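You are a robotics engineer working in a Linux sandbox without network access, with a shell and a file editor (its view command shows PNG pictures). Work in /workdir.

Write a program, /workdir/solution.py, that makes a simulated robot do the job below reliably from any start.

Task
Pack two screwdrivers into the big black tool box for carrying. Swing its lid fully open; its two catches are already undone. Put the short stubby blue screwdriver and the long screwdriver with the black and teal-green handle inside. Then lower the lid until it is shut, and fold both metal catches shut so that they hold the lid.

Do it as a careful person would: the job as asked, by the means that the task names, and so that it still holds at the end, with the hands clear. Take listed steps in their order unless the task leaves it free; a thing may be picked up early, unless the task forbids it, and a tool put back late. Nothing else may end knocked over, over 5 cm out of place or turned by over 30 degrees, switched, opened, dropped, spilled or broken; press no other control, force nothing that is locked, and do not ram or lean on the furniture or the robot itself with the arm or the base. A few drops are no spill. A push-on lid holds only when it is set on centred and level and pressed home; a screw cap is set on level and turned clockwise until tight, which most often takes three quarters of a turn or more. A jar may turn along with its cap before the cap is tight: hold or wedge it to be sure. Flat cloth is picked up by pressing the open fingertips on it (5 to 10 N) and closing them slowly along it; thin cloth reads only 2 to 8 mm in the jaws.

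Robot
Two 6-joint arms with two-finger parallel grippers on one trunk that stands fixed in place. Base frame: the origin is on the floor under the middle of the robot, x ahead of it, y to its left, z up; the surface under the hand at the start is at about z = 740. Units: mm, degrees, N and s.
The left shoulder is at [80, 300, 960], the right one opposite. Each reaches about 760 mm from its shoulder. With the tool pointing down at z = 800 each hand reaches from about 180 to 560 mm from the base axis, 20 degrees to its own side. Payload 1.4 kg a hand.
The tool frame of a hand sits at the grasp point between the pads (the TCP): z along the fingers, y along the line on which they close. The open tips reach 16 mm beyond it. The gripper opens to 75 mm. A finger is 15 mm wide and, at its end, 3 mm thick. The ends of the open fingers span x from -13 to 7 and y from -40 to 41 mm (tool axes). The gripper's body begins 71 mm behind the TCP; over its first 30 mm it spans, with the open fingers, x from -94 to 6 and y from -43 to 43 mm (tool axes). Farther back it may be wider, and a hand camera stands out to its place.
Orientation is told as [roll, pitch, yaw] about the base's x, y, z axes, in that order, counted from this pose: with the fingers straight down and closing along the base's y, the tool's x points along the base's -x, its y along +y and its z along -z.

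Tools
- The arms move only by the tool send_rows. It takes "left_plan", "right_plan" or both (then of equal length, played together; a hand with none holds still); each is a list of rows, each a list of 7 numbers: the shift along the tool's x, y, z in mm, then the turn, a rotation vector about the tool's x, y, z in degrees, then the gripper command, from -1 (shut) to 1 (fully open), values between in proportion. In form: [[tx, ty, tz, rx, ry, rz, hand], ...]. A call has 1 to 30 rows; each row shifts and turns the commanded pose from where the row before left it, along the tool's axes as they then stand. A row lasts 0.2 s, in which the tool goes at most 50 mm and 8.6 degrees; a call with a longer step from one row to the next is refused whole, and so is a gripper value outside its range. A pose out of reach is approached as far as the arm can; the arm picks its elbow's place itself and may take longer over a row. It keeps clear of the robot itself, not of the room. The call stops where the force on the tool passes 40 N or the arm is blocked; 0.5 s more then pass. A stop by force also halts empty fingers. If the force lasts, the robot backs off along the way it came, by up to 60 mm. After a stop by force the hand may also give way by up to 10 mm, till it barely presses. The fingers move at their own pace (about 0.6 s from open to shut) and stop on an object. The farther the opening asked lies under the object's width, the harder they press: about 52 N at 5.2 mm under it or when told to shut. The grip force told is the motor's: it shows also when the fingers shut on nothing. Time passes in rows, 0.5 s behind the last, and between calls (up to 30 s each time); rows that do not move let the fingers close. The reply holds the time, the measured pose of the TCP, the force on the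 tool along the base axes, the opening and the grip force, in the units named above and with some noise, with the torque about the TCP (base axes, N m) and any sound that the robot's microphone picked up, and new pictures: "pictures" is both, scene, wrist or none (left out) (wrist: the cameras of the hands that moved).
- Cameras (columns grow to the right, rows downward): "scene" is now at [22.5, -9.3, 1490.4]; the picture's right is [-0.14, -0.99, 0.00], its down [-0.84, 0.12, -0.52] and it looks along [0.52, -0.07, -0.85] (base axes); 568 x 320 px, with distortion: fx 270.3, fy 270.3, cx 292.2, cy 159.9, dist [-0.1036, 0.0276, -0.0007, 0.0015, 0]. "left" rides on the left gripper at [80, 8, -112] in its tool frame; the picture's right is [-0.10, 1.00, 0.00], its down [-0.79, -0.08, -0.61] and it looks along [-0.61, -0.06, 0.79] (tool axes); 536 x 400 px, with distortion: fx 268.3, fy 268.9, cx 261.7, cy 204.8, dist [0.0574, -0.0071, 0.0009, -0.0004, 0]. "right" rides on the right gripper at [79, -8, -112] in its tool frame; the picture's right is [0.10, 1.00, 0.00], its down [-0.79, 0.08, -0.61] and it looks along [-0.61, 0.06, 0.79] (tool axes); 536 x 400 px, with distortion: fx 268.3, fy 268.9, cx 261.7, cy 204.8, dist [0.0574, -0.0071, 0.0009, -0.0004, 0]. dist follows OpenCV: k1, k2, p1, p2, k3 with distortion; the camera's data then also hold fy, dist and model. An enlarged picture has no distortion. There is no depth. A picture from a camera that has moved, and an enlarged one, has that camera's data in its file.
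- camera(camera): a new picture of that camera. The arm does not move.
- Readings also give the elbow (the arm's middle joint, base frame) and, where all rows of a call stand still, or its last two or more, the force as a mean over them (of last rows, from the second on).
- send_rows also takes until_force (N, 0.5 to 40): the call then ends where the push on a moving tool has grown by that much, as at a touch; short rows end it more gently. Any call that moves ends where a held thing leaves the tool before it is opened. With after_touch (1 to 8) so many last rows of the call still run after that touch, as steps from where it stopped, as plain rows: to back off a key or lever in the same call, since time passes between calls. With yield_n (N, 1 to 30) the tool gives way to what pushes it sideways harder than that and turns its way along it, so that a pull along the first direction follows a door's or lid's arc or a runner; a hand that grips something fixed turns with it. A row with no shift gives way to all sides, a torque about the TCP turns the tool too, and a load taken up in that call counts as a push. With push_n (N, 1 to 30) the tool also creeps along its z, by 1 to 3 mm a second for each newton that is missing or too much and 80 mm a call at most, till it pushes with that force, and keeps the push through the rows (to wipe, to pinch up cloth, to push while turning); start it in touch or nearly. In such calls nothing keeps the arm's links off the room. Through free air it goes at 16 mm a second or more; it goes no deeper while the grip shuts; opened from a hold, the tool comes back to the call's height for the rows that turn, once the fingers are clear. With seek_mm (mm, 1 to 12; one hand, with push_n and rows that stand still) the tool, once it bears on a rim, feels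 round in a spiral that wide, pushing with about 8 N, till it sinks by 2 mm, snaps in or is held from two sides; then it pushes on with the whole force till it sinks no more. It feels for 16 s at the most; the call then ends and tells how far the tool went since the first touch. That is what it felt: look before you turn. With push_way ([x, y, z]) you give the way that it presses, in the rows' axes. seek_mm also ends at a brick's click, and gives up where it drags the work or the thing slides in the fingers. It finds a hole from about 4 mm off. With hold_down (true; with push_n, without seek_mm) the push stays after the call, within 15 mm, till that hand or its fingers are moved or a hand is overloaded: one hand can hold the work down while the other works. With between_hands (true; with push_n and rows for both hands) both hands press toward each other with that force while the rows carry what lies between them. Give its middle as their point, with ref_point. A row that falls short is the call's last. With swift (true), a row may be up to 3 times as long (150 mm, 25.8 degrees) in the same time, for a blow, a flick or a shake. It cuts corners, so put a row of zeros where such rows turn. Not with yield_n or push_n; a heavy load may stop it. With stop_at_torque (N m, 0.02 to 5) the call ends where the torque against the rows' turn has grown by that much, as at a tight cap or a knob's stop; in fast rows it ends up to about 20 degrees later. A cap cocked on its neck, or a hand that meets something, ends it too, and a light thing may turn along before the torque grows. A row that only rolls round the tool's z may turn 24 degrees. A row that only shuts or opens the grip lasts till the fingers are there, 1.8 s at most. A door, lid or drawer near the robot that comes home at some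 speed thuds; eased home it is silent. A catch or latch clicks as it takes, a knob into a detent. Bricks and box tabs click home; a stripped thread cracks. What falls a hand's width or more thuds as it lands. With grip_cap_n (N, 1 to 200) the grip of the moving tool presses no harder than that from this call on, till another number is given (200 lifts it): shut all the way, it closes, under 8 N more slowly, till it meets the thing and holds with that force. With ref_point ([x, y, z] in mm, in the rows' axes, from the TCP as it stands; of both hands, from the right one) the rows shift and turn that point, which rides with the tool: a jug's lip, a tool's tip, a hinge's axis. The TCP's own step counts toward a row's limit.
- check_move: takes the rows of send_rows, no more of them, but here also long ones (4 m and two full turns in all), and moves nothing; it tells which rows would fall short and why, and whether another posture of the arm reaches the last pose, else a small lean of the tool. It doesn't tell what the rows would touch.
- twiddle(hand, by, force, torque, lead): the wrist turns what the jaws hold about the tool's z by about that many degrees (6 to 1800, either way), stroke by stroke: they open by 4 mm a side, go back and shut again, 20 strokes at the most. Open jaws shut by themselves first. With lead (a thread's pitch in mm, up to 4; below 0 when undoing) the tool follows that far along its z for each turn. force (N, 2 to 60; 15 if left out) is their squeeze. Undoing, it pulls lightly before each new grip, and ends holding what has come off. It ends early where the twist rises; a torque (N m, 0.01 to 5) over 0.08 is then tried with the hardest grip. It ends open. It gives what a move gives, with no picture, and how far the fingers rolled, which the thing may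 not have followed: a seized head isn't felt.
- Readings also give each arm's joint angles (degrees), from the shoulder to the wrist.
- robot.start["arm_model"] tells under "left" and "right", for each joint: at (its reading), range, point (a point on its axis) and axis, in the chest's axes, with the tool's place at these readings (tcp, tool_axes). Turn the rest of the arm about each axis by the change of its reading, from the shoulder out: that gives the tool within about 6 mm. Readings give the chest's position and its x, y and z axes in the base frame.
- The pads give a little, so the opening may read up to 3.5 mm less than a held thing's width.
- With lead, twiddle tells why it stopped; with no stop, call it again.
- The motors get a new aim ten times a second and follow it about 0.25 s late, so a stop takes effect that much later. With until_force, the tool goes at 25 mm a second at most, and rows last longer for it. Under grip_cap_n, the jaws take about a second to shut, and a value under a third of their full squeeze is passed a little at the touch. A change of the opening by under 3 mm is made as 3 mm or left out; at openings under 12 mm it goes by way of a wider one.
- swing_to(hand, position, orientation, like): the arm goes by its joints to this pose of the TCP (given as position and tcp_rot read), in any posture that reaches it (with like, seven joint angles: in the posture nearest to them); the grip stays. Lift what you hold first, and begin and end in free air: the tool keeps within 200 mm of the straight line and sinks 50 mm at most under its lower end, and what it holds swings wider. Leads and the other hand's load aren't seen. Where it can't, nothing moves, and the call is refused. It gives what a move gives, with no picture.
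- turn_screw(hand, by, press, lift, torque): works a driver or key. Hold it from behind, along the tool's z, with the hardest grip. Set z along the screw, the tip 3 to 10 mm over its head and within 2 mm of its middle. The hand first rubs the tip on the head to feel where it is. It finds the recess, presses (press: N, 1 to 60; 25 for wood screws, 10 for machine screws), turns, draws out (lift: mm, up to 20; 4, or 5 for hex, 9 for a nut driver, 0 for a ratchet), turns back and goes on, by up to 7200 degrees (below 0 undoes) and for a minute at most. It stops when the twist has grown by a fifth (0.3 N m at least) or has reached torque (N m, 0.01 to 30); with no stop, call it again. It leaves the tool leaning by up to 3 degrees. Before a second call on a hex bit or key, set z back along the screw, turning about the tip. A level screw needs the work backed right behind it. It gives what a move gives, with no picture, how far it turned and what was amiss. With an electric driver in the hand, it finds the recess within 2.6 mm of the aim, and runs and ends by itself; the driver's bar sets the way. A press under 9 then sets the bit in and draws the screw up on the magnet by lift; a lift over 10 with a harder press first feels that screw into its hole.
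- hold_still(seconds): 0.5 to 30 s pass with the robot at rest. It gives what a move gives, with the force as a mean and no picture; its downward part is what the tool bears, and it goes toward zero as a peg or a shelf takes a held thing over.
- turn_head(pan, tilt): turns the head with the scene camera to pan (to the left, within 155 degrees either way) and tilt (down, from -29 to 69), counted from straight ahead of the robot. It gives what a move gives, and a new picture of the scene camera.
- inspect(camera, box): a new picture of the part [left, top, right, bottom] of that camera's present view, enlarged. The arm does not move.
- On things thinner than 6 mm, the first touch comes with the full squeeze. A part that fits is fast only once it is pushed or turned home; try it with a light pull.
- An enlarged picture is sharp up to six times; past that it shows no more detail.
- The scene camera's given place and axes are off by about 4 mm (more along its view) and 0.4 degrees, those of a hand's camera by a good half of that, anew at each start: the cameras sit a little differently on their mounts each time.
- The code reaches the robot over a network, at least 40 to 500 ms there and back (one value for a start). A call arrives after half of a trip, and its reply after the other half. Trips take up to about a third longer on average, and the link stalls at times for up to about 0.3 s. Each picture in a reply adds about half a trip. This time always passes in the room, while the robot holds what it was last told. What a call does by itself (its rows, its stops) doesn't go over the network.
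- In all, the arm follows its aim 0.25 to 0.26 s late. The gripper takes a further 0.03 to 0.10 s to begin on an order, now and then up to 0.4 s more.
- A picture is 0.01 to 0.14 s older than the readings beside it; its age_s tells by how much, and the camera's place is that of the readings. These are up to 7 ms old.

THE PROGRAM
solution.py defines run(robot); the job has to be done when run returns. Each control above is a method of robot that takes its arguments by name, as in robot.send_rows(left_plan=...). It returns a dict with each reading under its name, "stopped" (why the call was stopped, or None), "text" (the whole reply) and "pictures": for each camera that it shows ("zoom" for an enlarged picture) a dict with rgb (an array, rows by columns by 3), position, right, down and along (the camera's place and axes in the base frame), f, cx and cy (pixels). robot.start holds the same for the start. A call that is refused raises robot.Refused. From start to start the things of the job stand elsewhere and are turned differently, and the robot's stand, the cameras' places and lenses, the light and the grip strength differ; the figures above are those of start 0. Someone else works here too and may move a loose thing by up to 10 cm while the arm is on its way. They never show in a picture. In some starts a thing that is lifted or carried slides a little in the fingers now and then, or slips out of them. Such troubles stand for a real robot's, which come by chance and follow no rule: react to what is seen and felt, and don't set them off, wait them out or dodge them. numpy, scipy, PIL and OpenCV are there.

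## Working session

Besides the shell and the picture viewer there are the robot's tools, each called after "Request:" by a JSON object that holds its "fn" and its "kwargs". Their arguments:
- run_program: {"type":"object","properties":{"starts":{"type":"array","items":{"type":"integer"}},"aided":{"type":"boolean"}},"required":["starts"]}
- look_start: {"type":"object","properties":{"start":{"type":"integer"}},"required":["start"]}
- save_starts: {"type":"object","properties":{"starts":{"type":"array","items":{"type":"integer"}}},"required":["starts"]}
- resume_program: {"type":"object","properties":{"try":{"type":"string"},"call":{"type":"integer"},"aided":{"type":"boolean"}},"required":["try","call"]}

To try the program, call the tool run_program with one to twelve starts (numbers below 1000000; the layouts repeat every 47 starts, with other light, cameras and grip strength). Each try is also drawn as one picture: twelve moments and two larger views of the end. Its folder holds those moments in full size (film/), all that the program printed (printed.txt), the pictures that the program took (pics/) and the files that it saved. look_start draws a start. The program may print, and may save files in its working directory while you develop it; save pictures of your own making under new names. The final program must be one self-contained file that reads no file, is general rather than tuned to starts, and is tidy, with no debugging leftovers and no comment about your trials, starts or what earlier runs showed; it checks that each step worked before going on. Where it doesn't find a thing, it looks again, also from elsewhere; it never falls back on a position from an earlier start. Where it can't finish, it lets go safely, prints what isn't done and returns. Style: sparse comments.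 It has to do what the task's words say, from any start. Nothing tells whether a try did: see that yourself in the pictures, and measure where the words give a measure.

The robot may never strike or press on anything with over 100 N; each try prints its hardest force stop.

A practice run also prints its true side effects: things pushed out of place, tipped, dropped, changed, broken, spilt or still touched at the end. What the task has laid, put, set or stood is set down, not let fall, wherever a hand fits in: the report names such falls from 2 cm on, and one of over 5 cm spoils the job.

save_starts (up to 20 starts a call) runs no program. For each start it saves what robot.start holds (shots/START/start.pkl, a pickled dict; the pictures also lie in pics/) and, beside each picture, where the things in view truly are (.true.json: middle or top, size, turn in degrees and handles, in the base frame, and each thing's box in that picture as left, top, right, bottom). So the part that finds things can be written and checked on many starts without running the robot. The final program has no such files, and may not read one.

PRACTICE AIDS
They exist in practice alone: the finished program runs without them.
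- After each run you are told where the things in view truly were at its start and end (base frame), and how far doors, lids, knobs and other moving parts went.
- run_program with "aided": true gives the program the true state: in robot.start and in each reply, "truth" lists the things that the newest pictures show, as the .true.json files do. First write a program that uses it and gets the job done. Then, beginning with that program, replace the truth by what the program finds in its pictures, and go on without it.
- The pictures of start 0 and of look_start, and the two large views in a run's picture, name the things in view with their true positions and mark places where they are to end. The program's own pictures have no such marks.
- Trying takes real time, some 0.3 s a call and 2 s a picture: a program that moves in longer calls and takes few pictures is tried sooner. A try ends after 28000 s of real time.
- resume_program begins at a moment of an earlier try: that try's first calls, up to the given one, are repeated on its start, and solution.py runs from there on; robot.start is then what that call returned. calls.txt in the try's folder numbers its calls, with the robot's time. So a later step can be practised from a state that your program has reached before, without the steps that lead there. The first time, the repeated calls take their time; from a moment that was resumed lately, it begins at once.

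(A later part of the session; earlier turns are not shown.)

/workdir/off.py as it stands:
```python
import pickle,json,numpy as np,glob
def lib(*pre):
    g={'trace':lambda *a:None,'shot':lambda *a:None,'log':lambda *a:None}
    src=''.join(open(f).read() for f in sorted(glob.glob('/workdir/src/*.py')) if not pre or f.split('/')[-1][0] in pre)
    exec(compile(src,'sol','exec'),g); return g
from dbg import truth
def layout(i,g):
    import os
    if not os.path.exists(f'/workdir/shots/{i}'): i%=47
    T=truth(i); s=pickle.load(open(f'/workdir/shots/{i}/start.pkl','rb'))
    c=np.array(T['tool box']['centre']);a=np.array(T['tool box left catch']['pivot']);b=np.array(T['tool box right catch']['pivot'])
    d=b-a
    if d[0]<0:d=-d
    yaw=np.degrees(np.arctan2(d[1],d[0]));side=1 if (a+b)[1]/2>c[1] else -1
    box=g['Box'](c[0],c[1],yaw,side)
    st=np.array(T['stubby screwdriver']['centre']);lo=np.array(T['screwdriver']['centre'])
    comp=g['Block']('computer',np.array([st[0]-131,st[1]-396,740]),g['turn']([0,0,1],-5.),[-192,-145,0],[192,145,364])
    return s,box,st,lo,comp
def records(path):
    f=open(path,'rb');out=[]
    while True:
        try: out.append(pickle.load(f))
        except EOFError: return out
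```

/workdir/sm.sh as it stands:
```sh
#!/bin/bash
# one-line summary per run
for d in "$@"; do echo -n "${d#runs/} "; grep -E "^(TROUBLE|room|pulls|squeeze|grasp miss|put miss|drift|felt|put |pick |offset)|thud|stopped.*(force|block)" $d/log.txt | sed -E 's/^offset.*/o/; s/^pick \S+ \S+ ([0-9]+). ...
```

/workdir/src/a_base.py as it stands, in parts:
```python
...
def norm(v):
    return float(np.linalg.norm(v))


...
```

Request:
{"fn": "run_program", "kwargs": {"starts": [115,117,118,119,121], "aided": true}}

```text
start 115: the program ran to its end; ended at 402 s after 142 calls; force stops 0; side effects: none; picture: runs/048_start115/film.png
truly, at the start (base frame, mm): tool box lid middle [576.0, 4.0, 896.0], turned to -0.0 degrees (shut 0.0, open 105.0); stubby screwdriver middle [610.0, -190.0, 755.0], turned 90.0 degrees; tool box middle [576.0, 9.0, 801.0], turned -1.0 degrees; screwdriver middle [476.0, -277.0, 756.0], turned 94.0 degrees; tool box left catch middle [463.0, -115.0, 835.0], turned to 60.0 degrees (shut 0.0, open 60.0); tool box right catch middle [683.0, -121.0, 835.0], turned to 60.0 degrees (shut 0.0, open 60.0); dusting brush middle [405.0, 270.0, 748.0], turned -178.0 degrees; sponge middle [370.0, 370.0, 756.0]; washer middle [440.0, -325.0, 741.0], turned 90.0 degrees; washer bag middle [448.0, -360.0, 748.0]; washer middle [451.0, -337.0, 741.0], turned 90.0 degrees; warranty leaflet middle [385.0, -201.0, 740.0], its own corners [[431.0, -263.0, 740.0], [428.0, -138.0, 740.0], [338.0, -140.0, 740.0], [341.0, -265.0, 741.0]], 100% lying open; fan lead middle [533.0, -322.0, 742.0]; dock cord middle [524.0, 437.0, 746.0]; spray bottle middle [375.0, 525.0, 875.0], turned 110.0 degrees; drive dock middle [606.0, 300.0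, 773.0], turned 90.0 degrees
truly, at the end (base frame, mm): tool box lid middle [577.0, 5.0, 896.0], turned to -0.0 degrees (shut 0.0, open 105.0); tool box middle [577.0, 10.0, 801.0], turned -1.0 degrees; tool box left catch middle [465.0, -97.0, 854.0], turned to 0.0 degrees (shut 0.0, open 60.0); tool box right catch middle [685.0, -101.0, 854.0], turned to 0.0 degrees (shut 0.0, open 60.0); central radiator screw middle [460.0, -458.0, 989.0], turned to 720.0 degrees (shut 720.0, open 0.0); sponge middle [370.0, 370.0, 756.0]; dusting brush middle [405.0, 270.0, 748.0], turned -178.0 degrees; spray bottle middle [375.0, 525.0, 875.0], turned 110.0 degrees; warranty leaflet middle [385.0, -214.0, 740.0], its own corners [[432.0, -275.0, 740.0], [429.0, -150.0, 741.0], [339.0, -152.0, 740.0], [342.0, -277.0, 740.0]], 100% lying open; washer bag middle [448.0, -360.0, 748.0]; supply switch middle [321.0, -574.0, 800.0], turned to -10.0 degrees (shut -10.0, open 10.0); computer middle [479.0, -586.0, 922.0], turned 85.0 degrees; fan connector middle [502.0, -385.0, 743.0], turned 173.0 degrees; fan lead middle [533.0, -322.0, 742.0]; dock cord middle [524.0, 437.0, 746.0]; case fan rotor middle [592.0, -357.0, 753.0], turned to -0.0 degrees (shut 0.0, open 360.0)
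truly, parts that move: tool box lid turns from 0 (shut) to 105 (open) degrees: -0 at the start, -0 to 105 on the way, -0 at the end; tool box left catch turns from 0 (shut) to 60 (open) degrees: 60 at the start, 0 to 60 on the way, 0 at the end; tool box right catch turns from 0 (shut) to 60 (open) degrees: 60 at the start, 0 to 60 on the way, 0 at the end; case fan rotor turns from 0 (shut) to 360 (open) degrees: -0 at the start, -0 to -0 on the way, -0 at the end; speed dial turns from 0 (shut) to 270 (open) degrees: 0 at the start, 0 to 0 on the way, 0 at the end; tester switch turns from -10 (shut) to 10 (open) degrees: -10 at the start, -10 to -10 on the way, -10 at the end; dock switch turns from -10 (shut) to 10 (open) degrees: -10 at the start, -10 to -10 on the way, -10 at the end; central radiator screw turns from 720 (shut) to 0 (open) degrees: 720 at the start, 720 to 720 on the way, 720 at the end
Both screwdrivers are in the box, its lid is shut and both catches have clicked.

start 117: the program ran to its end; ended at 360 s after 137 calls; force stops 0; side effects: none; picture: runs/048_start117/film.png
truly, at the start (base frame, mm): tool box lid middle [631.0, -21.0, 896.0], turned to -0.0 degrees (shut 0.0, open 105.0); stubby screwdriver middle [660.0, -190.0, 755.0], turned 90.0 degrees; tool box middle [631.0, -16.0, 801.0], turned 1.0 degrees; screwdriver middle [526.0, -277.0, 756.0], turned 94.0 degrees; tool box left catch middle [523.0, -145.0, 835.0], turned to 60.0 degrees (shut 0.0, open 60.0); tool box right catch middle [743.0, -141.0, 835.0], turned to 60.0 degrees (shut 0.0, open 60.0); dusting brush middle [455.0, 270.0, 748.0], turned -178.0 degrees; sponge middle [420.0, 370.0, 756.0]; washer middle [490.0, -325.0, 741.0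], turned 90.0 degrees; warranty leaflet middle [435.0, -201.0, 740.0], its own corners [[481.0, -263.0, 740.0], [478.0, -138.0, 740.0], [388.0, -140.0, 740.0], [391.0, -265.0, 741.0]], 100% lying open; washer bag middle [498.0, -360.0, 748.0]; washer middle [501.0, -337.0, 741.0], turned 90.0 degrees; spray bottle trigger middle [438.0, 491.0, 965.0], turned to -0.0 degrees (shut 0.0, open 20.0); fan lead middle [583.0, -322.0, 742.0]; spray bottle middle [425.0, 525.0, 875.0], turned 110.0 degrees; dock cord middle [574.0, 437.0, 746.0]
truly, at the end (base frame, mm): tool box lid middle [632.0, -20.0, 896.0], turned to -0.0 degrees (shut 0.0, open 105.0); tool box middle [632.0, -15.0, 801.0], turned 1.0 degrees; tool box left catch middle [524.0, -127.0, 854.0], turned to 0.0 degrees (shut 0.0, open 60.0); tool box right catch middle [744.0, -122.0, 854.0], turned to 0.0 degrees (shut 0.0, open 60.0); sponge middle [420.0, 370.0, 756.0]; central radiator screw middle [510.0, -458.0, 989.0], turned to 720.0 degrees (shut 720.0, open 0.0); dusting brush middle [455.0, 270.0, 748.0], turned -178.0 degrees; spray bottle middle [425.0, 525.0, 875.0], turned 110.0 degrees; warranty leaflet middle [434.0, -213.0, 740.0], its own corners [[482.0, -272.0, 740.0], [475.0, -148.0, 741.0], [385.0, -153.0, 740.0], [392.0, -278.0, 740.0]], 100% lying open; washer bag middle [498.0, -360.0, 748.0]; supply switch middle [371.0, -574.0, 800.0], turned to -10.0 degrees (shut -10.0, open 10.0); computer middle [529.0, -586.0, 922.0], turned 85.0 degrees; fan connector middle [552.0, -385.0, 743.0], turned 173.0 degrees; fan lead middle [583.0, -322.0, 742.0]; dock cord middle [574.0, 437.0, 746.0]; drive dock middle [656.0, 300.0, 773.0], turned 90.0 degrees
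truly, parts that move: tool box lid turns from 0 (shut) to 105 (open) degrees: -0 at the start, -0 to 105 on the way, -0 at the end; tool box left catch turns from 0 (shut) to 60 (open) degrees: 60 at the start, 0 to 60 on the way, 0 at the end; tool box right catch turns from 0 (shut) to 60 (open) degrees: 60 at the start, 0 to 60 on the way, 0 at the end; spray bottle trigger turns from 0 (shut) to 20 (open) degrees: -0 at the start, -0 to -0 on the way, -0 at the end; case fan rotor turns from 0 (shut) to 360 (open) degrees: -0 at the start, -0 to -0 on the way, -0 at the end; dock switch turns from -10 (shut) to 10 (open) degrees: -10 at the start, -10 to -10 on the way, -10 at the end; speed dial turns from 0 (shut) to 270 (open) degrees: 0 at the start, 0 to 0 on the way, 0 at the end; tester switch turns from -10 (shut) to 10 (open) degrees: -10 at the start, -10 to -10 on the way, -10 at the end
Both screwdrivers are in the box, its lid is shut and both catches have clicked.

start 118: the program ran to its end; ended at 394 s after 137 calls; force stops 1, the hardest at 40 N; side effects: none; picture: runs/048_start118/film.png
truly, at the start (base frame, mm): tool box lid middle [549.0, 3.0, 896.0], turned to -0.0 degrees (shut 0.0, open 105.0); stubby screwdriver middle [560.0, -190.0, 755.0], turned 90.0 degrees; tool box middle [549.0, -2.0, 801.0], turned 178.0 degrees; screwdriver middle [426.0, -277.0, 756.0], turned 94.0 degrees; tool box left catch middle [663.0, 121.0, 835.0], turned to 60.0 degrees (shut 0.0, open 60.0); tool box right catch middle [443.0, 128.0, 835.0], turned to 60.0 degrees (shut 0.0, open 60.0); washer middle [390.0, -325.0, 741.0], turned 90.0 degrees; dusting brush middle [355.0, 270.0, 748.0], turned -178.0 degrees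; washer middle [401.0, -337.0, 741.0], turned 90.0 degrees; washer bag middle [398.0, -360.0, 748.0]; sponge middle [320.0, 370.0, 756.0]; fan lead middle [483.0, -322.0, 742.0]; fan connector middle [452.0, -385.0, 743.0], turned 173.0 degrees; warranty leaflet middle [335.0, -201.0, 740.0], its own corners [[381.0, -263.0, 740.0], [378.0, -138.0, 740.0], [288.0, -140.0, 740.0], [291.0, -265.0, 741.0]], 100% lying open; drive dock middle [556.0, 300.0, 773.0], turned 90.0 degrees; case fan rotor middle [542.0, -357.0, 753.0], turned to -0.0 degrees (shut 0.0, open 360.0)
truly, at the end (base frame, mm): tool box lid middle [550.0, 5.0, 896.0], turned to -0.0 degrees (shut 0.0, open 105.0); tool box middle [550.0, 0.0, 801.0], turned 178.0 degrees; tool box left catch middle [663.0, 105.0, 854.0], turned to 0.0 degrees (shut 0.0, open 60.0); tool box right catch middle [443.0, 112.0, 854.0], turned to 0.0 degrees (shut 0.0, open 60.0); spray bottle trigger middle [338.0, 491.0, 965.0], turned to -0.0 degrees (shut 0.0, open 20.0); central radiator screw middle [410.0, -458.0, 989.0], turned to 720.0 degrees (shut 720.0, open 0.0); sponge middle [320.0, 370.0, 756.0]; dusting brush middle [355.0, 270.0, 748.0], turned -178.0 degrees; washer bag middle [398.0, -360.0, 748.0]; washer middle [390.0, -325.0, 741.0], turned 90.0 degrees; spray bottle middle [325.0, 525.0, 875.0], turned 110.0 degrees; warranty leaflet middle [356.0, -199.0, 740.0], its own corners [[407.0, -257.0, 740.0], [395.0, -133.0, 741.0], [305.0, -141.0, 740.0], [317.0, -266.0, 740.0]], 100% lying open; front radiator screw middle [522.0, -468.0, 989.0], turned to 720.0 degrees (shut 720.0, open 0.0); fan connector middle [452.0, -385.0, 743.0], turned 173.0 degrees; computer middle [429.0, -586.0,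 922.0], turned 85.0 degrees; fan lead middle [483.0, -322.0, 742.0]
truly, parts that move: tool box lid turns from 0 (shut) to 105 (open) degrees: -0 at the start, -0 to 105 on the way, -0 at the end; tool box left catch turns from 0 (shut) to 60 (open) degrees: 60 at the start, 0 to 60 on the way, 0 at the end; tool box right catch turns from 0 (shut) to 60 (open) degrees: 60 at the start, 0 to 60 on the way, 0 at the end; case fan rotor turns from 0 (shut) to 360 (open) degrees: -0 at the start, -0 to -0 on the way, -0 at the end; speed dial turns from 0 (shut) to 270 (open) degrees: 0 at the start, 0 to 0 on the way, 0 at the end; tester switch turns from -10 (shut) to 10 (open) degrees: -10 at the start, -10 to -10 on the way, -10 at the end; dock switch turns from -10 (shut) to 10 (open) degrees: -10 at the start, -10 to -10 on the way, -10 at the end; spray bottle trigger turns from 0 (shut) to 20 (open) degrees: -0 at the start, -0 to -0 on the way, -0 at the end
Both screwdrivers are in the box, its lid is shut and both catches have clicked.

start 119: the program ran to its end; ended at 352 s after 135 calls; force stops 0; side effects: none; picture: runs/048_start119/film.png
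truly, at the start (base frame, mm): tool box lid middle [542.0, 79.0, 896.0], turned to -0.0 degrees (shut 0.0, open 105.0); stubby screwdriver middle [560.0, -140.0, 755.0], turned 90.0 degrees; tool box middle [542.0, 84.0, 801.0], turned 3.0 degrees; screwdriver middle [426.0, -227.0, 756.0], turned 94.0 degrees; tool box left catch middle [439.0, -48.0, 835.0], turned to 60.0 degrees (shut 0.0, open 60.0); tool box right catch middle [658.0, -37.0, 835.0], turned to 60.0 degrees (shut 0.0, open 60.0); washer bag middle [398.0, -310.0, 748.0]; washer middle [401.0, -287.0, 741.0], turned 90.0 degrees; dusting brush middle [355.0, 320.0, 748.0], turned -178.0 degrees; washer middle [390.0, -275.0, 741.0], turned 90.0 degrees; fan connector middle [452.0, -335.0, 743.0], turned 173.0 degrees; fan lead middle [483.0, -272.0, 742.0]; sponge middle [320.0, 420.0, 756.0]; case fan rotor middle [542.0, -307.0, 753.0], turned to -0.0 degrees (shut 0.0, open 360.0); case fan middle [542.0, -307.0, 752.0], turned 118.0 degrees; drive dock middle [556.0, 350.0, 773.0], turned 90.0 degrees
truly, at the end (base frame, mm): tool box lid middle [544.0, 77.0, 896.0], turned to -0.0 degrees (shut 0.0, open 105.0); tool box middle [544.0, 82.0, 801.0], turned 3.0 degrees; tool box left catch middle [440.0, -33.0, 854.0], turned to 0.0 degrees (shut 0.0, open 60.0); tool box right catch middle [660.0, -21.0, 854.0], turned to 0.0 degrees (shut 0.0, open 60.0); spray bottle trigger middle [338.0, 541.0, 965.0], turned to -0.0 degrees (shut 0.0, open 20.0); central radiator screw middle [410.0, -408.0, 989.0], turned to 720.0 degrees (shut 720.0, open 0.0); sponge middle [320.0, 420.0, 756.0]; spray bottle middle [325.0, 575.0, 875.0], turned 110.0 degrees; washer bag middle [398.0,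 -310.0, 748.0]; washer middle [390.0, -275.0, 741.0], turned 90.0 degrees; dusting brush middle [355.0, 320.0, 748.0], turned -178.0 degrees; warranty leaflet middle [334.0, -159.0, 740.0], its own corners [[381.0, -219.0, 740.0], [376.0, -94.0, 741.0], [286.0, -99.0, 740.0], [292.0, -223.0, 740.0]], 100% lying open; front radiator screw middle [522.0, -418.0, 989.0], turned to 720.0 degrees (shut 720.0, open 0.0); fan connector middle [452.0, -335.0, 743.0], turned 173.0 degrees; computer middle [429.0, -536.0, 922.0], turned 85.0 degrees; fan lead middle [483.0, -272.0, 742.0]
truly, parts that move: tool box lid turns from 0 (shut) to 105 (open) degrees: -0 at the start, -0 to 105 on the way, -0 at the end; tool box left catch turns from 0 (shut) to 60 (open) degrees: 60 at the start, 0 to 60 on the way, 0 at the end; tool box right catch turns from 0 (shut) to 60 (open) degrees: 60 at the start, -0 to 60 on the way, 0 at the end; case fan rotor turns from 0 (shut) to 360 (open) degrees: -0 at the start, -0 to -0 on the way, -0 at the end; central radiator screw turns from 720 (shut) to 0 (open) degrees: 720 at the start, 720 to 720 on the way, 720 at the end; dock switch turns from -10 (shut) to 10 (open) degrees: -10 at the start, -10 to -10 on the way, -10 at the end; speed dial turns from 0 (shut) to 270 (open) degrees: 0 at the start, 0 to 0 on the way, 0 at the end; tester switch turns from -10 (shut) to 10 (open) degrees: -10 at the start, -10 to -10 on the way, -10 at the end
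Both screwdrivers are in the box, its lid is shut and both catches have clicked.

start 121: the program ran to its end; ended at 495 s after 164 calls; force stops 0; side effects: none; picture: runs/048_start121/film.png
truly, at the start (base frame, mm): tool box lid middle [595.0, 72.0, 896.0], turned to -0.0 degrees (shut 0.0, open 105.0); stubby screwdriver middle [610.0, -90.0, 755.0], turned 90.0 degrees; tool box middle [595.0, 67.0, 801.0], turned -179.0 degrees; screwdriver middle [476.0, -177.0, 756.0], turned 94.0 degrees; tool box left catch middle [702.0, 196.0, 835.0], turned to 60.0 degrees (shut 0.0, open 60.0); tool box right catch middle [482.0, 191.0, 835.0], turned to 60.0 degrees (shut 0.0, open 60.0); fan connector middle [502.0, -285.0, 743.0], turned 173.0 degrees; washer bag middle [448.0, -260.0, 748.0]; dusting brush middle [405.0, 370.0, 748.0], turned -178.0 degrees; washer middle [451.0, -237.0, 741.0], turned 90.0 degrees; fan lead middle [533.0, -222.0, 742.0]; case fan rotor middle [592.0, -257.0, 753.0], turned to -0.0 degrees (shut 0.0, open 360.0); case fan middle [592.0, -257.0, 752.0], turned 118.0 degrees; washer middle [440.0, -225.0, 741.0], turned 90.0 degrees; computer middle [479.0, -486.0, 922.0], turned 85.0 degrees; sponge middle [370.0, 470.0, 756.0]
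truly, at the end (base frame, mm): tool box lid middle [596.0, 76.0, 896.0], turned to -0.0 degrees (shut 0.0, open 105.0); tool box middle [596.0, 71.0, 801.0], turned -179.0 degrees; tool box left catch middle [704.0, 183.0, 854.0], turned to 0.0 degrees (shut 0.0, open 60.0); tool box right catch middle [484.0, 178.0, 854.0], turned to 0.0 degrees (shut 0.0, open 60.0); central radiator screw middle [460.0, -358.0, 989.0], turned to 720.0 degrees (shut 720.0, open 0.0); dusting brush middle [405.0, 370.0, 748.0], turned -178.0 degrees; washer bag middle [448.0, -260.0, 748.0]; washer middle [440.0, -225.0, 741.0], turned 90.0 degrees; sponge middle [370.0, 470.0, 756.0]; warranty leaflet middle [386.0, -111.0, 740.0], its own corners [[435.0, -170.0, 740.0], [427.0, -46.0, 741.0], [337.0, -52.0, 740.0], [345.0, -176.0, 740.0]], 100% lying open; supply switch middle [321.0, -474.0, 800.0], turned to -10.0 degrees (shut -10.0, open 10.0); computer middle [479.0, -486.0, 922.0], turned 85.0 degrees; fan connector middle [502.0, -285.0, 743.0], turned 173.0 degrees; fan lead middle [533.0, -222.0, 742.0]; spray bottle middle [375.0, 625.0, 875.0], turned 110.0 degrees; case fan rotor middle [592.0, -257.0, 753.0], turned to -0.0 degrees (shut 0.0, open 360.0)
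truly, parts that move: tool box lid turns from 0 (shut) to 105 (open) degrees: -0 at the start, -0 to 105 on the way, -0 at the end; tool box left catch turns from 0 (shut) to 60 (open) degrees: 60 at the start, 0 to 60 on the way, 0 at the end; tool box right catch turns from 0 (shut) to 60 (open) degrees: 60 at the start, 0 to 60 on the way, 0 at the end; case fan rotor turns from 0 (shut) to 360 (open) degrees: -0 at the start, -0 to -0 on the way, -0 at the end; speed dial turns from 0 (shut) to 270 (open) degrees: 0 at the start, 0 to 0 on the way, 0 at the end; tester switch turns from -10 (shut) to 10 (open) degrees: -10 at the start, -10 to -10 on the way, -10 at the end; supply switch turns from -10 (shut) to 10 (open) degrees: -10 at the start, -10 to -10 on the way, -10 at the end; dock switch turns from -10 (shut) to 10 (open) degrees: -10 at the start, -10 to -10 on the way, -10 at the end
Both screwdrivers are in the box, its lid is shut and both catches have clicked.
```

```bash
cd /workdir && ./sm.sh runs/048*; grep -B3 -A1 "passed its limit" runs/048_start118/log.txt | sed -E 's/; the commanded pose is now the measured one//g; s/  */ /g' | cut -c1-200; for r in 115 117 118 119 121; do sed -n '/^pinch 0/,$p' runs/048_start$r/log.txt | grep -E "^(pinch|   seen)" | sed -E 's/   seen box.*\] (\S+) \S+ ([0-9]+) \[.*ERR/ sc\2/; s/\.[0-9]//g; s/  */ /g' | tr '\n' ' '; echo; done
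```

```text
048_start115 o pick0 gz-0 put0 pz1 pick0 gz-2 put2 pz-0 o s95:1 s95:2 drift [-0 1 0 ] 
048_start117 o pick0 gz2 put0 pz-8 pick0 gz10 put0 pz-13 o s95:1 s95:2 drift [-0 -0 0 ] 
048_start118 o o pick9 gz4 put0 pz-7 pick0 gz7 put1 pz-16 o s95:1 STOP370 STOP370 s95:2 drift [3 3 0 ] 
048_start119 o o pick0 gz0 put0 pz4 pick0 gz0 put2 pz2 o s95:1 s95:2 drift [ 1 -1 0 ] 
048_start121 room 59 20 9 [-30 -45 0.] pick4 gz-1 pz-1 o o pick10 gz0 put2 pz0 pick0 gz0 put5 pz-0 o s95:1 s95:2 drift [1 4 0 ] 
 l t363.2 p[645 120 918] lag[ 2 -4 -10] F[ 9 -2 0] w75.0 box [549.0, -1.0] 178.0 -0.0 4.2 0.0 
 l t364.4 p[645 121 923] lag[ -1 -4 -13] F[10 -2 0] w75.0 box [549.0, -1.0] 178.0 -0.0 4.2 0.0 
 l t367.3 p[647 101 882] lag[ 5 -2 16] F[1 1 4] w75.0 box [549.0, -1.0] 178.0 -0.0 4.2 0.0 
 l t370.2 p[653 96 897] lag[ 6 -5 16] F[-1 2 1] w24.4 box [550.0, 0.0] 178.0 -0.0 0.0 0.0 stopped in row 7 (left hand): the force on the tool passed its limit at 40 N (the readings are from after the 
 r t370.2 p[ 655 -118 835] lag[ 3 1 -6] F[ 2 -1 0] w0.0 box [550.0, 0.0] 178.0 -0.0 0.0 0.0 stopped in row 7 (left hand): the force on the tool passed its limit at 40 N (the readings are from after th
squeeze 95 0 13.1 2
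pinch 0 0 [ 38 0 0 -10] 0 [ 52 3 -0 -110]  sc42 [4 5] 0 0  sc43 [3 5] -0 0 pinch 1 1 [ 40. 36 1 -10] 0 [ 57 34 -0 110. ]  sc44 [4 5] 0 0  sc42 [4 5. ] 0 0 
pinch 0 0 [38 4 0 -9] 0 [ 52 7 0 -110]  sc49 [2. 1] 0 0  sc51 [1 1] 0 0 pinch 1 5 [ 45. 45 12 -14] 1 [60 40 -2. 95. ]  sc50 [1 1] 0 0  sc50 [1 0] 0 0 
pinch 0 0 [ 38. -0 -0 -10. ] 0 [ 53. 0 0 -109]  sc41 [-4 -0] -0 0  sc45 [-4 -0] -0 0 pinch 1 1 [ 38 32 -0 -10] 0 [ 53 23 -0 110. ]  sc45 [-5. -0] -0 0  sc44 [-5 -0] -0 0 
pinch 0 0 [ 38. -0 0 -10. ] 0 [ 54 1 0 -110]  sc40 [1. 5.] 0 0  sc42 [1 4] -0 0 pinch 1 1 [ 40. 36 1 -10] 0 [ 53 24 -0. 110. ]  sc45 [1 4] -0 0  sc45 [1 5. ] 0 0 
pinch 0 0 [37 -0 -0 -9] 0 [ 53 0 -0 -110]  sc52 [2 5] -0 0  sc48 [2 5] 0 0 pinch 1 1 [ 41 39 -2 -11] 1 [ 56 41 2 110. ]  sc48 [2 5] 0 0  sc48 [1 6. ] 0 0 
```

View /workdir/runs/048_start121/film.png

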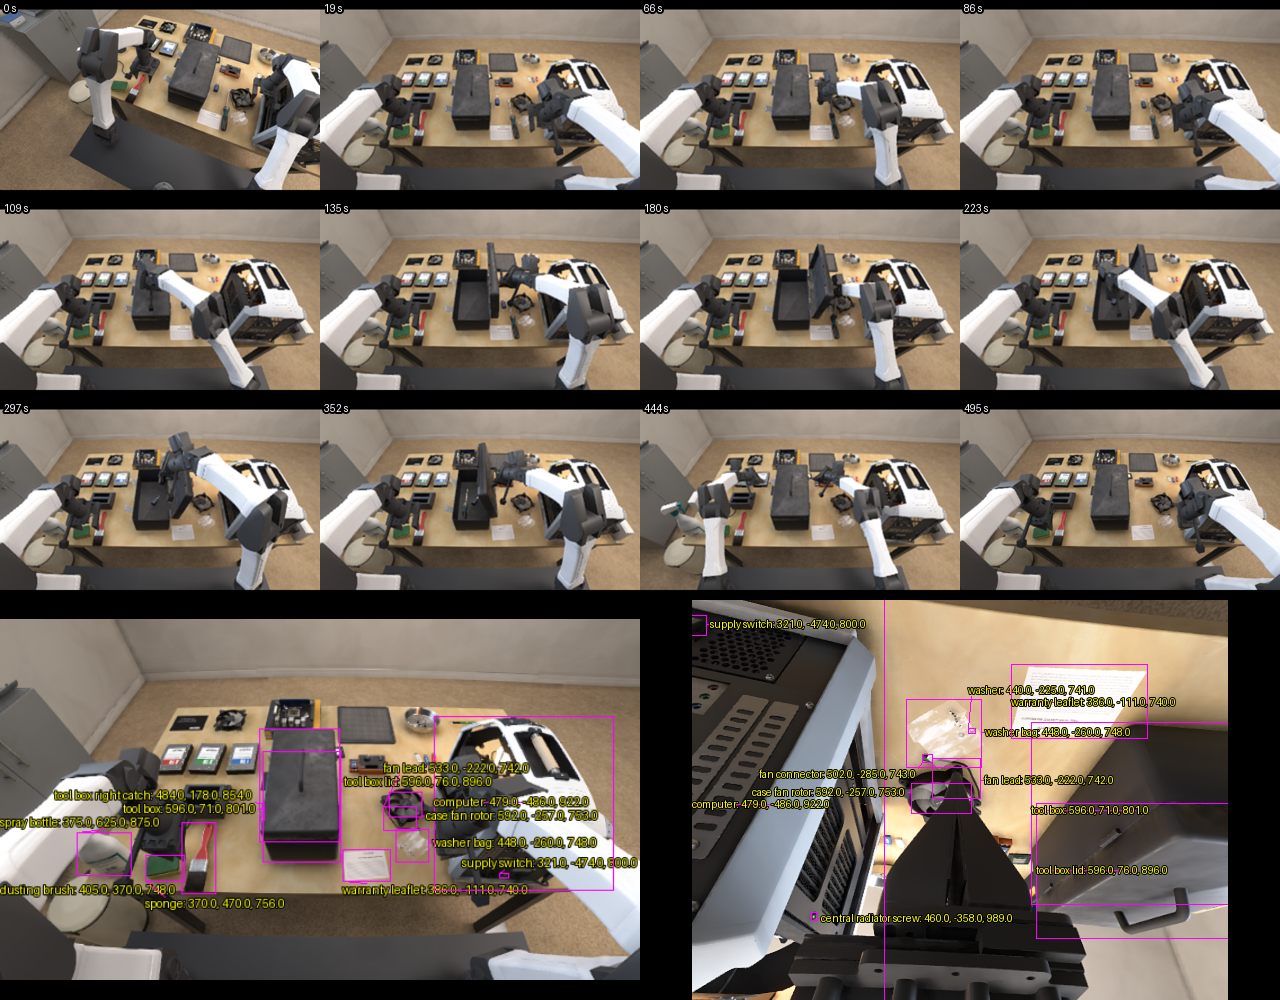

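```bash
cd /workdir && cat > mv.py <<'EOF'
# when did other things move (from the truth in aided runs)
import sys,numpy as np
from off import records
for d in sys.argv[1:]:
    last={}; out=[]
    for side,p,R,r in records(d+'/data.pkl'):
        for t in r.get('truth',[]):
            n=t['name']
            if n in('washer','hard drive') or 'catch' in n or 'lid' in n or 'rotor' in n or 'screw' in n and 'driver' not in n: continue
            c=np.array(t['centre'])
            if n in last and np.linalg.norm(c-last[n][0])>6:
                near=min(np.linalg.norm(np.array(r[s+'_position'])-c) for s in('left','right'))
                if not('driver' in n and near<130) and 'leaflet' not in n: out.append(f"{n} t{last[n][1]:.0f}-{r['time_s']:.0f} {np.round(c-last[n][0]).astype(int)} hand{near:.0f}")
            last[n]=(c,r['time_s'])
    print(d[5:],'; '.join(out))
EOF
python mv.py runs/03[0-5]* runs/045* runs/048* | cut -c1-330
```

```text
030_start100 stubby screwdriver t239-245 [-4 10  0] hand218; tool box t239-245 [-3  8  0] hand188; screwdriver t239-245 [-2  8  0] hand243
030_start101 tool box t287-291 [ 1 -6  0] hand175
030_start102 
030_start96 
030_start98 screwdriver t173-177 [-1 -6 -2] hand184; stubby screwdriver t293-297 [-52   5   0] hand187; tool box t293-297 [-53   5   0] hand140; screwdriver t293-297 [-55   6   0] hand174; stubby screwdriver t368-371 [47  0  0] hand187; tool box t368-371 [47 -1  0] hand141; screwdriver t368-371 [45  1  0] hand179
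030_start99 
031_start103 stubby screwdriver t336-340 [-31  -4   0] hand181; tool box t336-340 [-33  -5   0] hand134; screwdriver t336-340 [-38  -6   0] hand169; stubby screwdriver t457-460 [34 14  0] hand181; tool box t457-460 [35 13  0] hand134; screwdriver t457-460 [32 12  0] hand171
031_start104 
031_start105 
031_start106 screwdriver t186-189 [-2  8 -1] hand168; stubby screwdriver t744-747 [ 5 10  0] hand215; tool box t744-747 [ 5 10  0] hand188; screwdriver t744-747 [6 9 0] hand268
031_start107 
031_start108 tool box t42-49 [8 1 0] hand239
031_start109 
031_start110 
032_start105 
033_start107 
034_start105 
034_start106 stubby screwdriver t186-190 [-7 14  0] hand166
034_start107 
034_start109 
035_start109 
035_start126 stubby screwdriver t542-546 [-72   9   0] hand187; tool box t542-546 [-72   9   0] hand138; screwdriver t542-546 [-71  10   0] hand175; stubby screwdriver t745-750 [70 29  0] hand192; tool box t745-750 [71 29  0] hand136; screwdriver t745-750 [71 31  0] hand179
035_start136 
035_start144 stubby screwdriver t305-312 [6 8 0] hand186; tool box t305-312 [6 7 0] hand142; screwdriver t305-312 [7 7 0] hand183; stubby screwdriver t394-400 [-92  20   0] hand182; tool box t394-400 [-91  14   0] hand137; screwdriver t394-400 [-90  18   0] hand178; stubby screwdriver t512-515 [7 0 0] hand214; tool box t512-515 
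035_start151 
035_start157 stubby screwdriver t544-549 [-72  -2   0] hand182; tool box t544-549 [-69  -5   0] hand132; screwdriver t544-549 [-70   1   0] hand181; stubby screwdriver t872-876 [ 7 -3  0] hand271; tool box t872-876 [ 8 -9  0] hand169; screwdriver t872-876 [11 -6  0] hand174; stubby screwdriver t971-974 [-46   7   0] hand190; too
045_start111 
045_start112 
045_start113 
045_start114 tool box t283-286 [1 6 0] hand187
045_start115 stubby screwdriver t509-513 [-57   0   0] hand173; tool box t509-513 [-58   0   0] hand128; screwdriver t509-513 [-59   0   0] hand179; stubby screwdriver t610-614 [ 57 -34   0] hand174; tool box t610-614 [ 58 -31   0] hand128; screwdriver t610-614 [ 57 -30   0] hand179
045_start116 washer bag t170-172 [ 6  2 -3] hand84; washer bag t173-175 [ 5 12  0] hand73
048_start115 
048_start117 
048_start118 
048_start119 
048_start121 
```

```bash
cd /workdir && grep -h TROUBLE runs/0[2-4]*/log.txt | sort | uniq -c | sort -rn; grep -l "moved\|not where" runs/*/log.txt
```

```text
     32 TROUBLE the right arm was stopped on its way
     26 TROUBLE the catch does not click
      8 TROUBLE the stubby screwdriver does not get down to the ground
      7 TROUBLE the stubby screwdriver is not where it was
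      6 TROUBLE the hand missed the lid's bar
      5 TROUBLE the stubby screwdriver is not in the hand
      2 TROUBLE the left arm was stopped on its way
      1 TROUBLE the stubby screwdriver has been moved
      1 TROUBLE the lid stands at -0 degrees
      1 TROUBLE the hand cannot get at the stubby screwdriver
      1 TROUBLE the box has been moved
runs/029_start96/log.txt
runs/031_start106/log.txt
```

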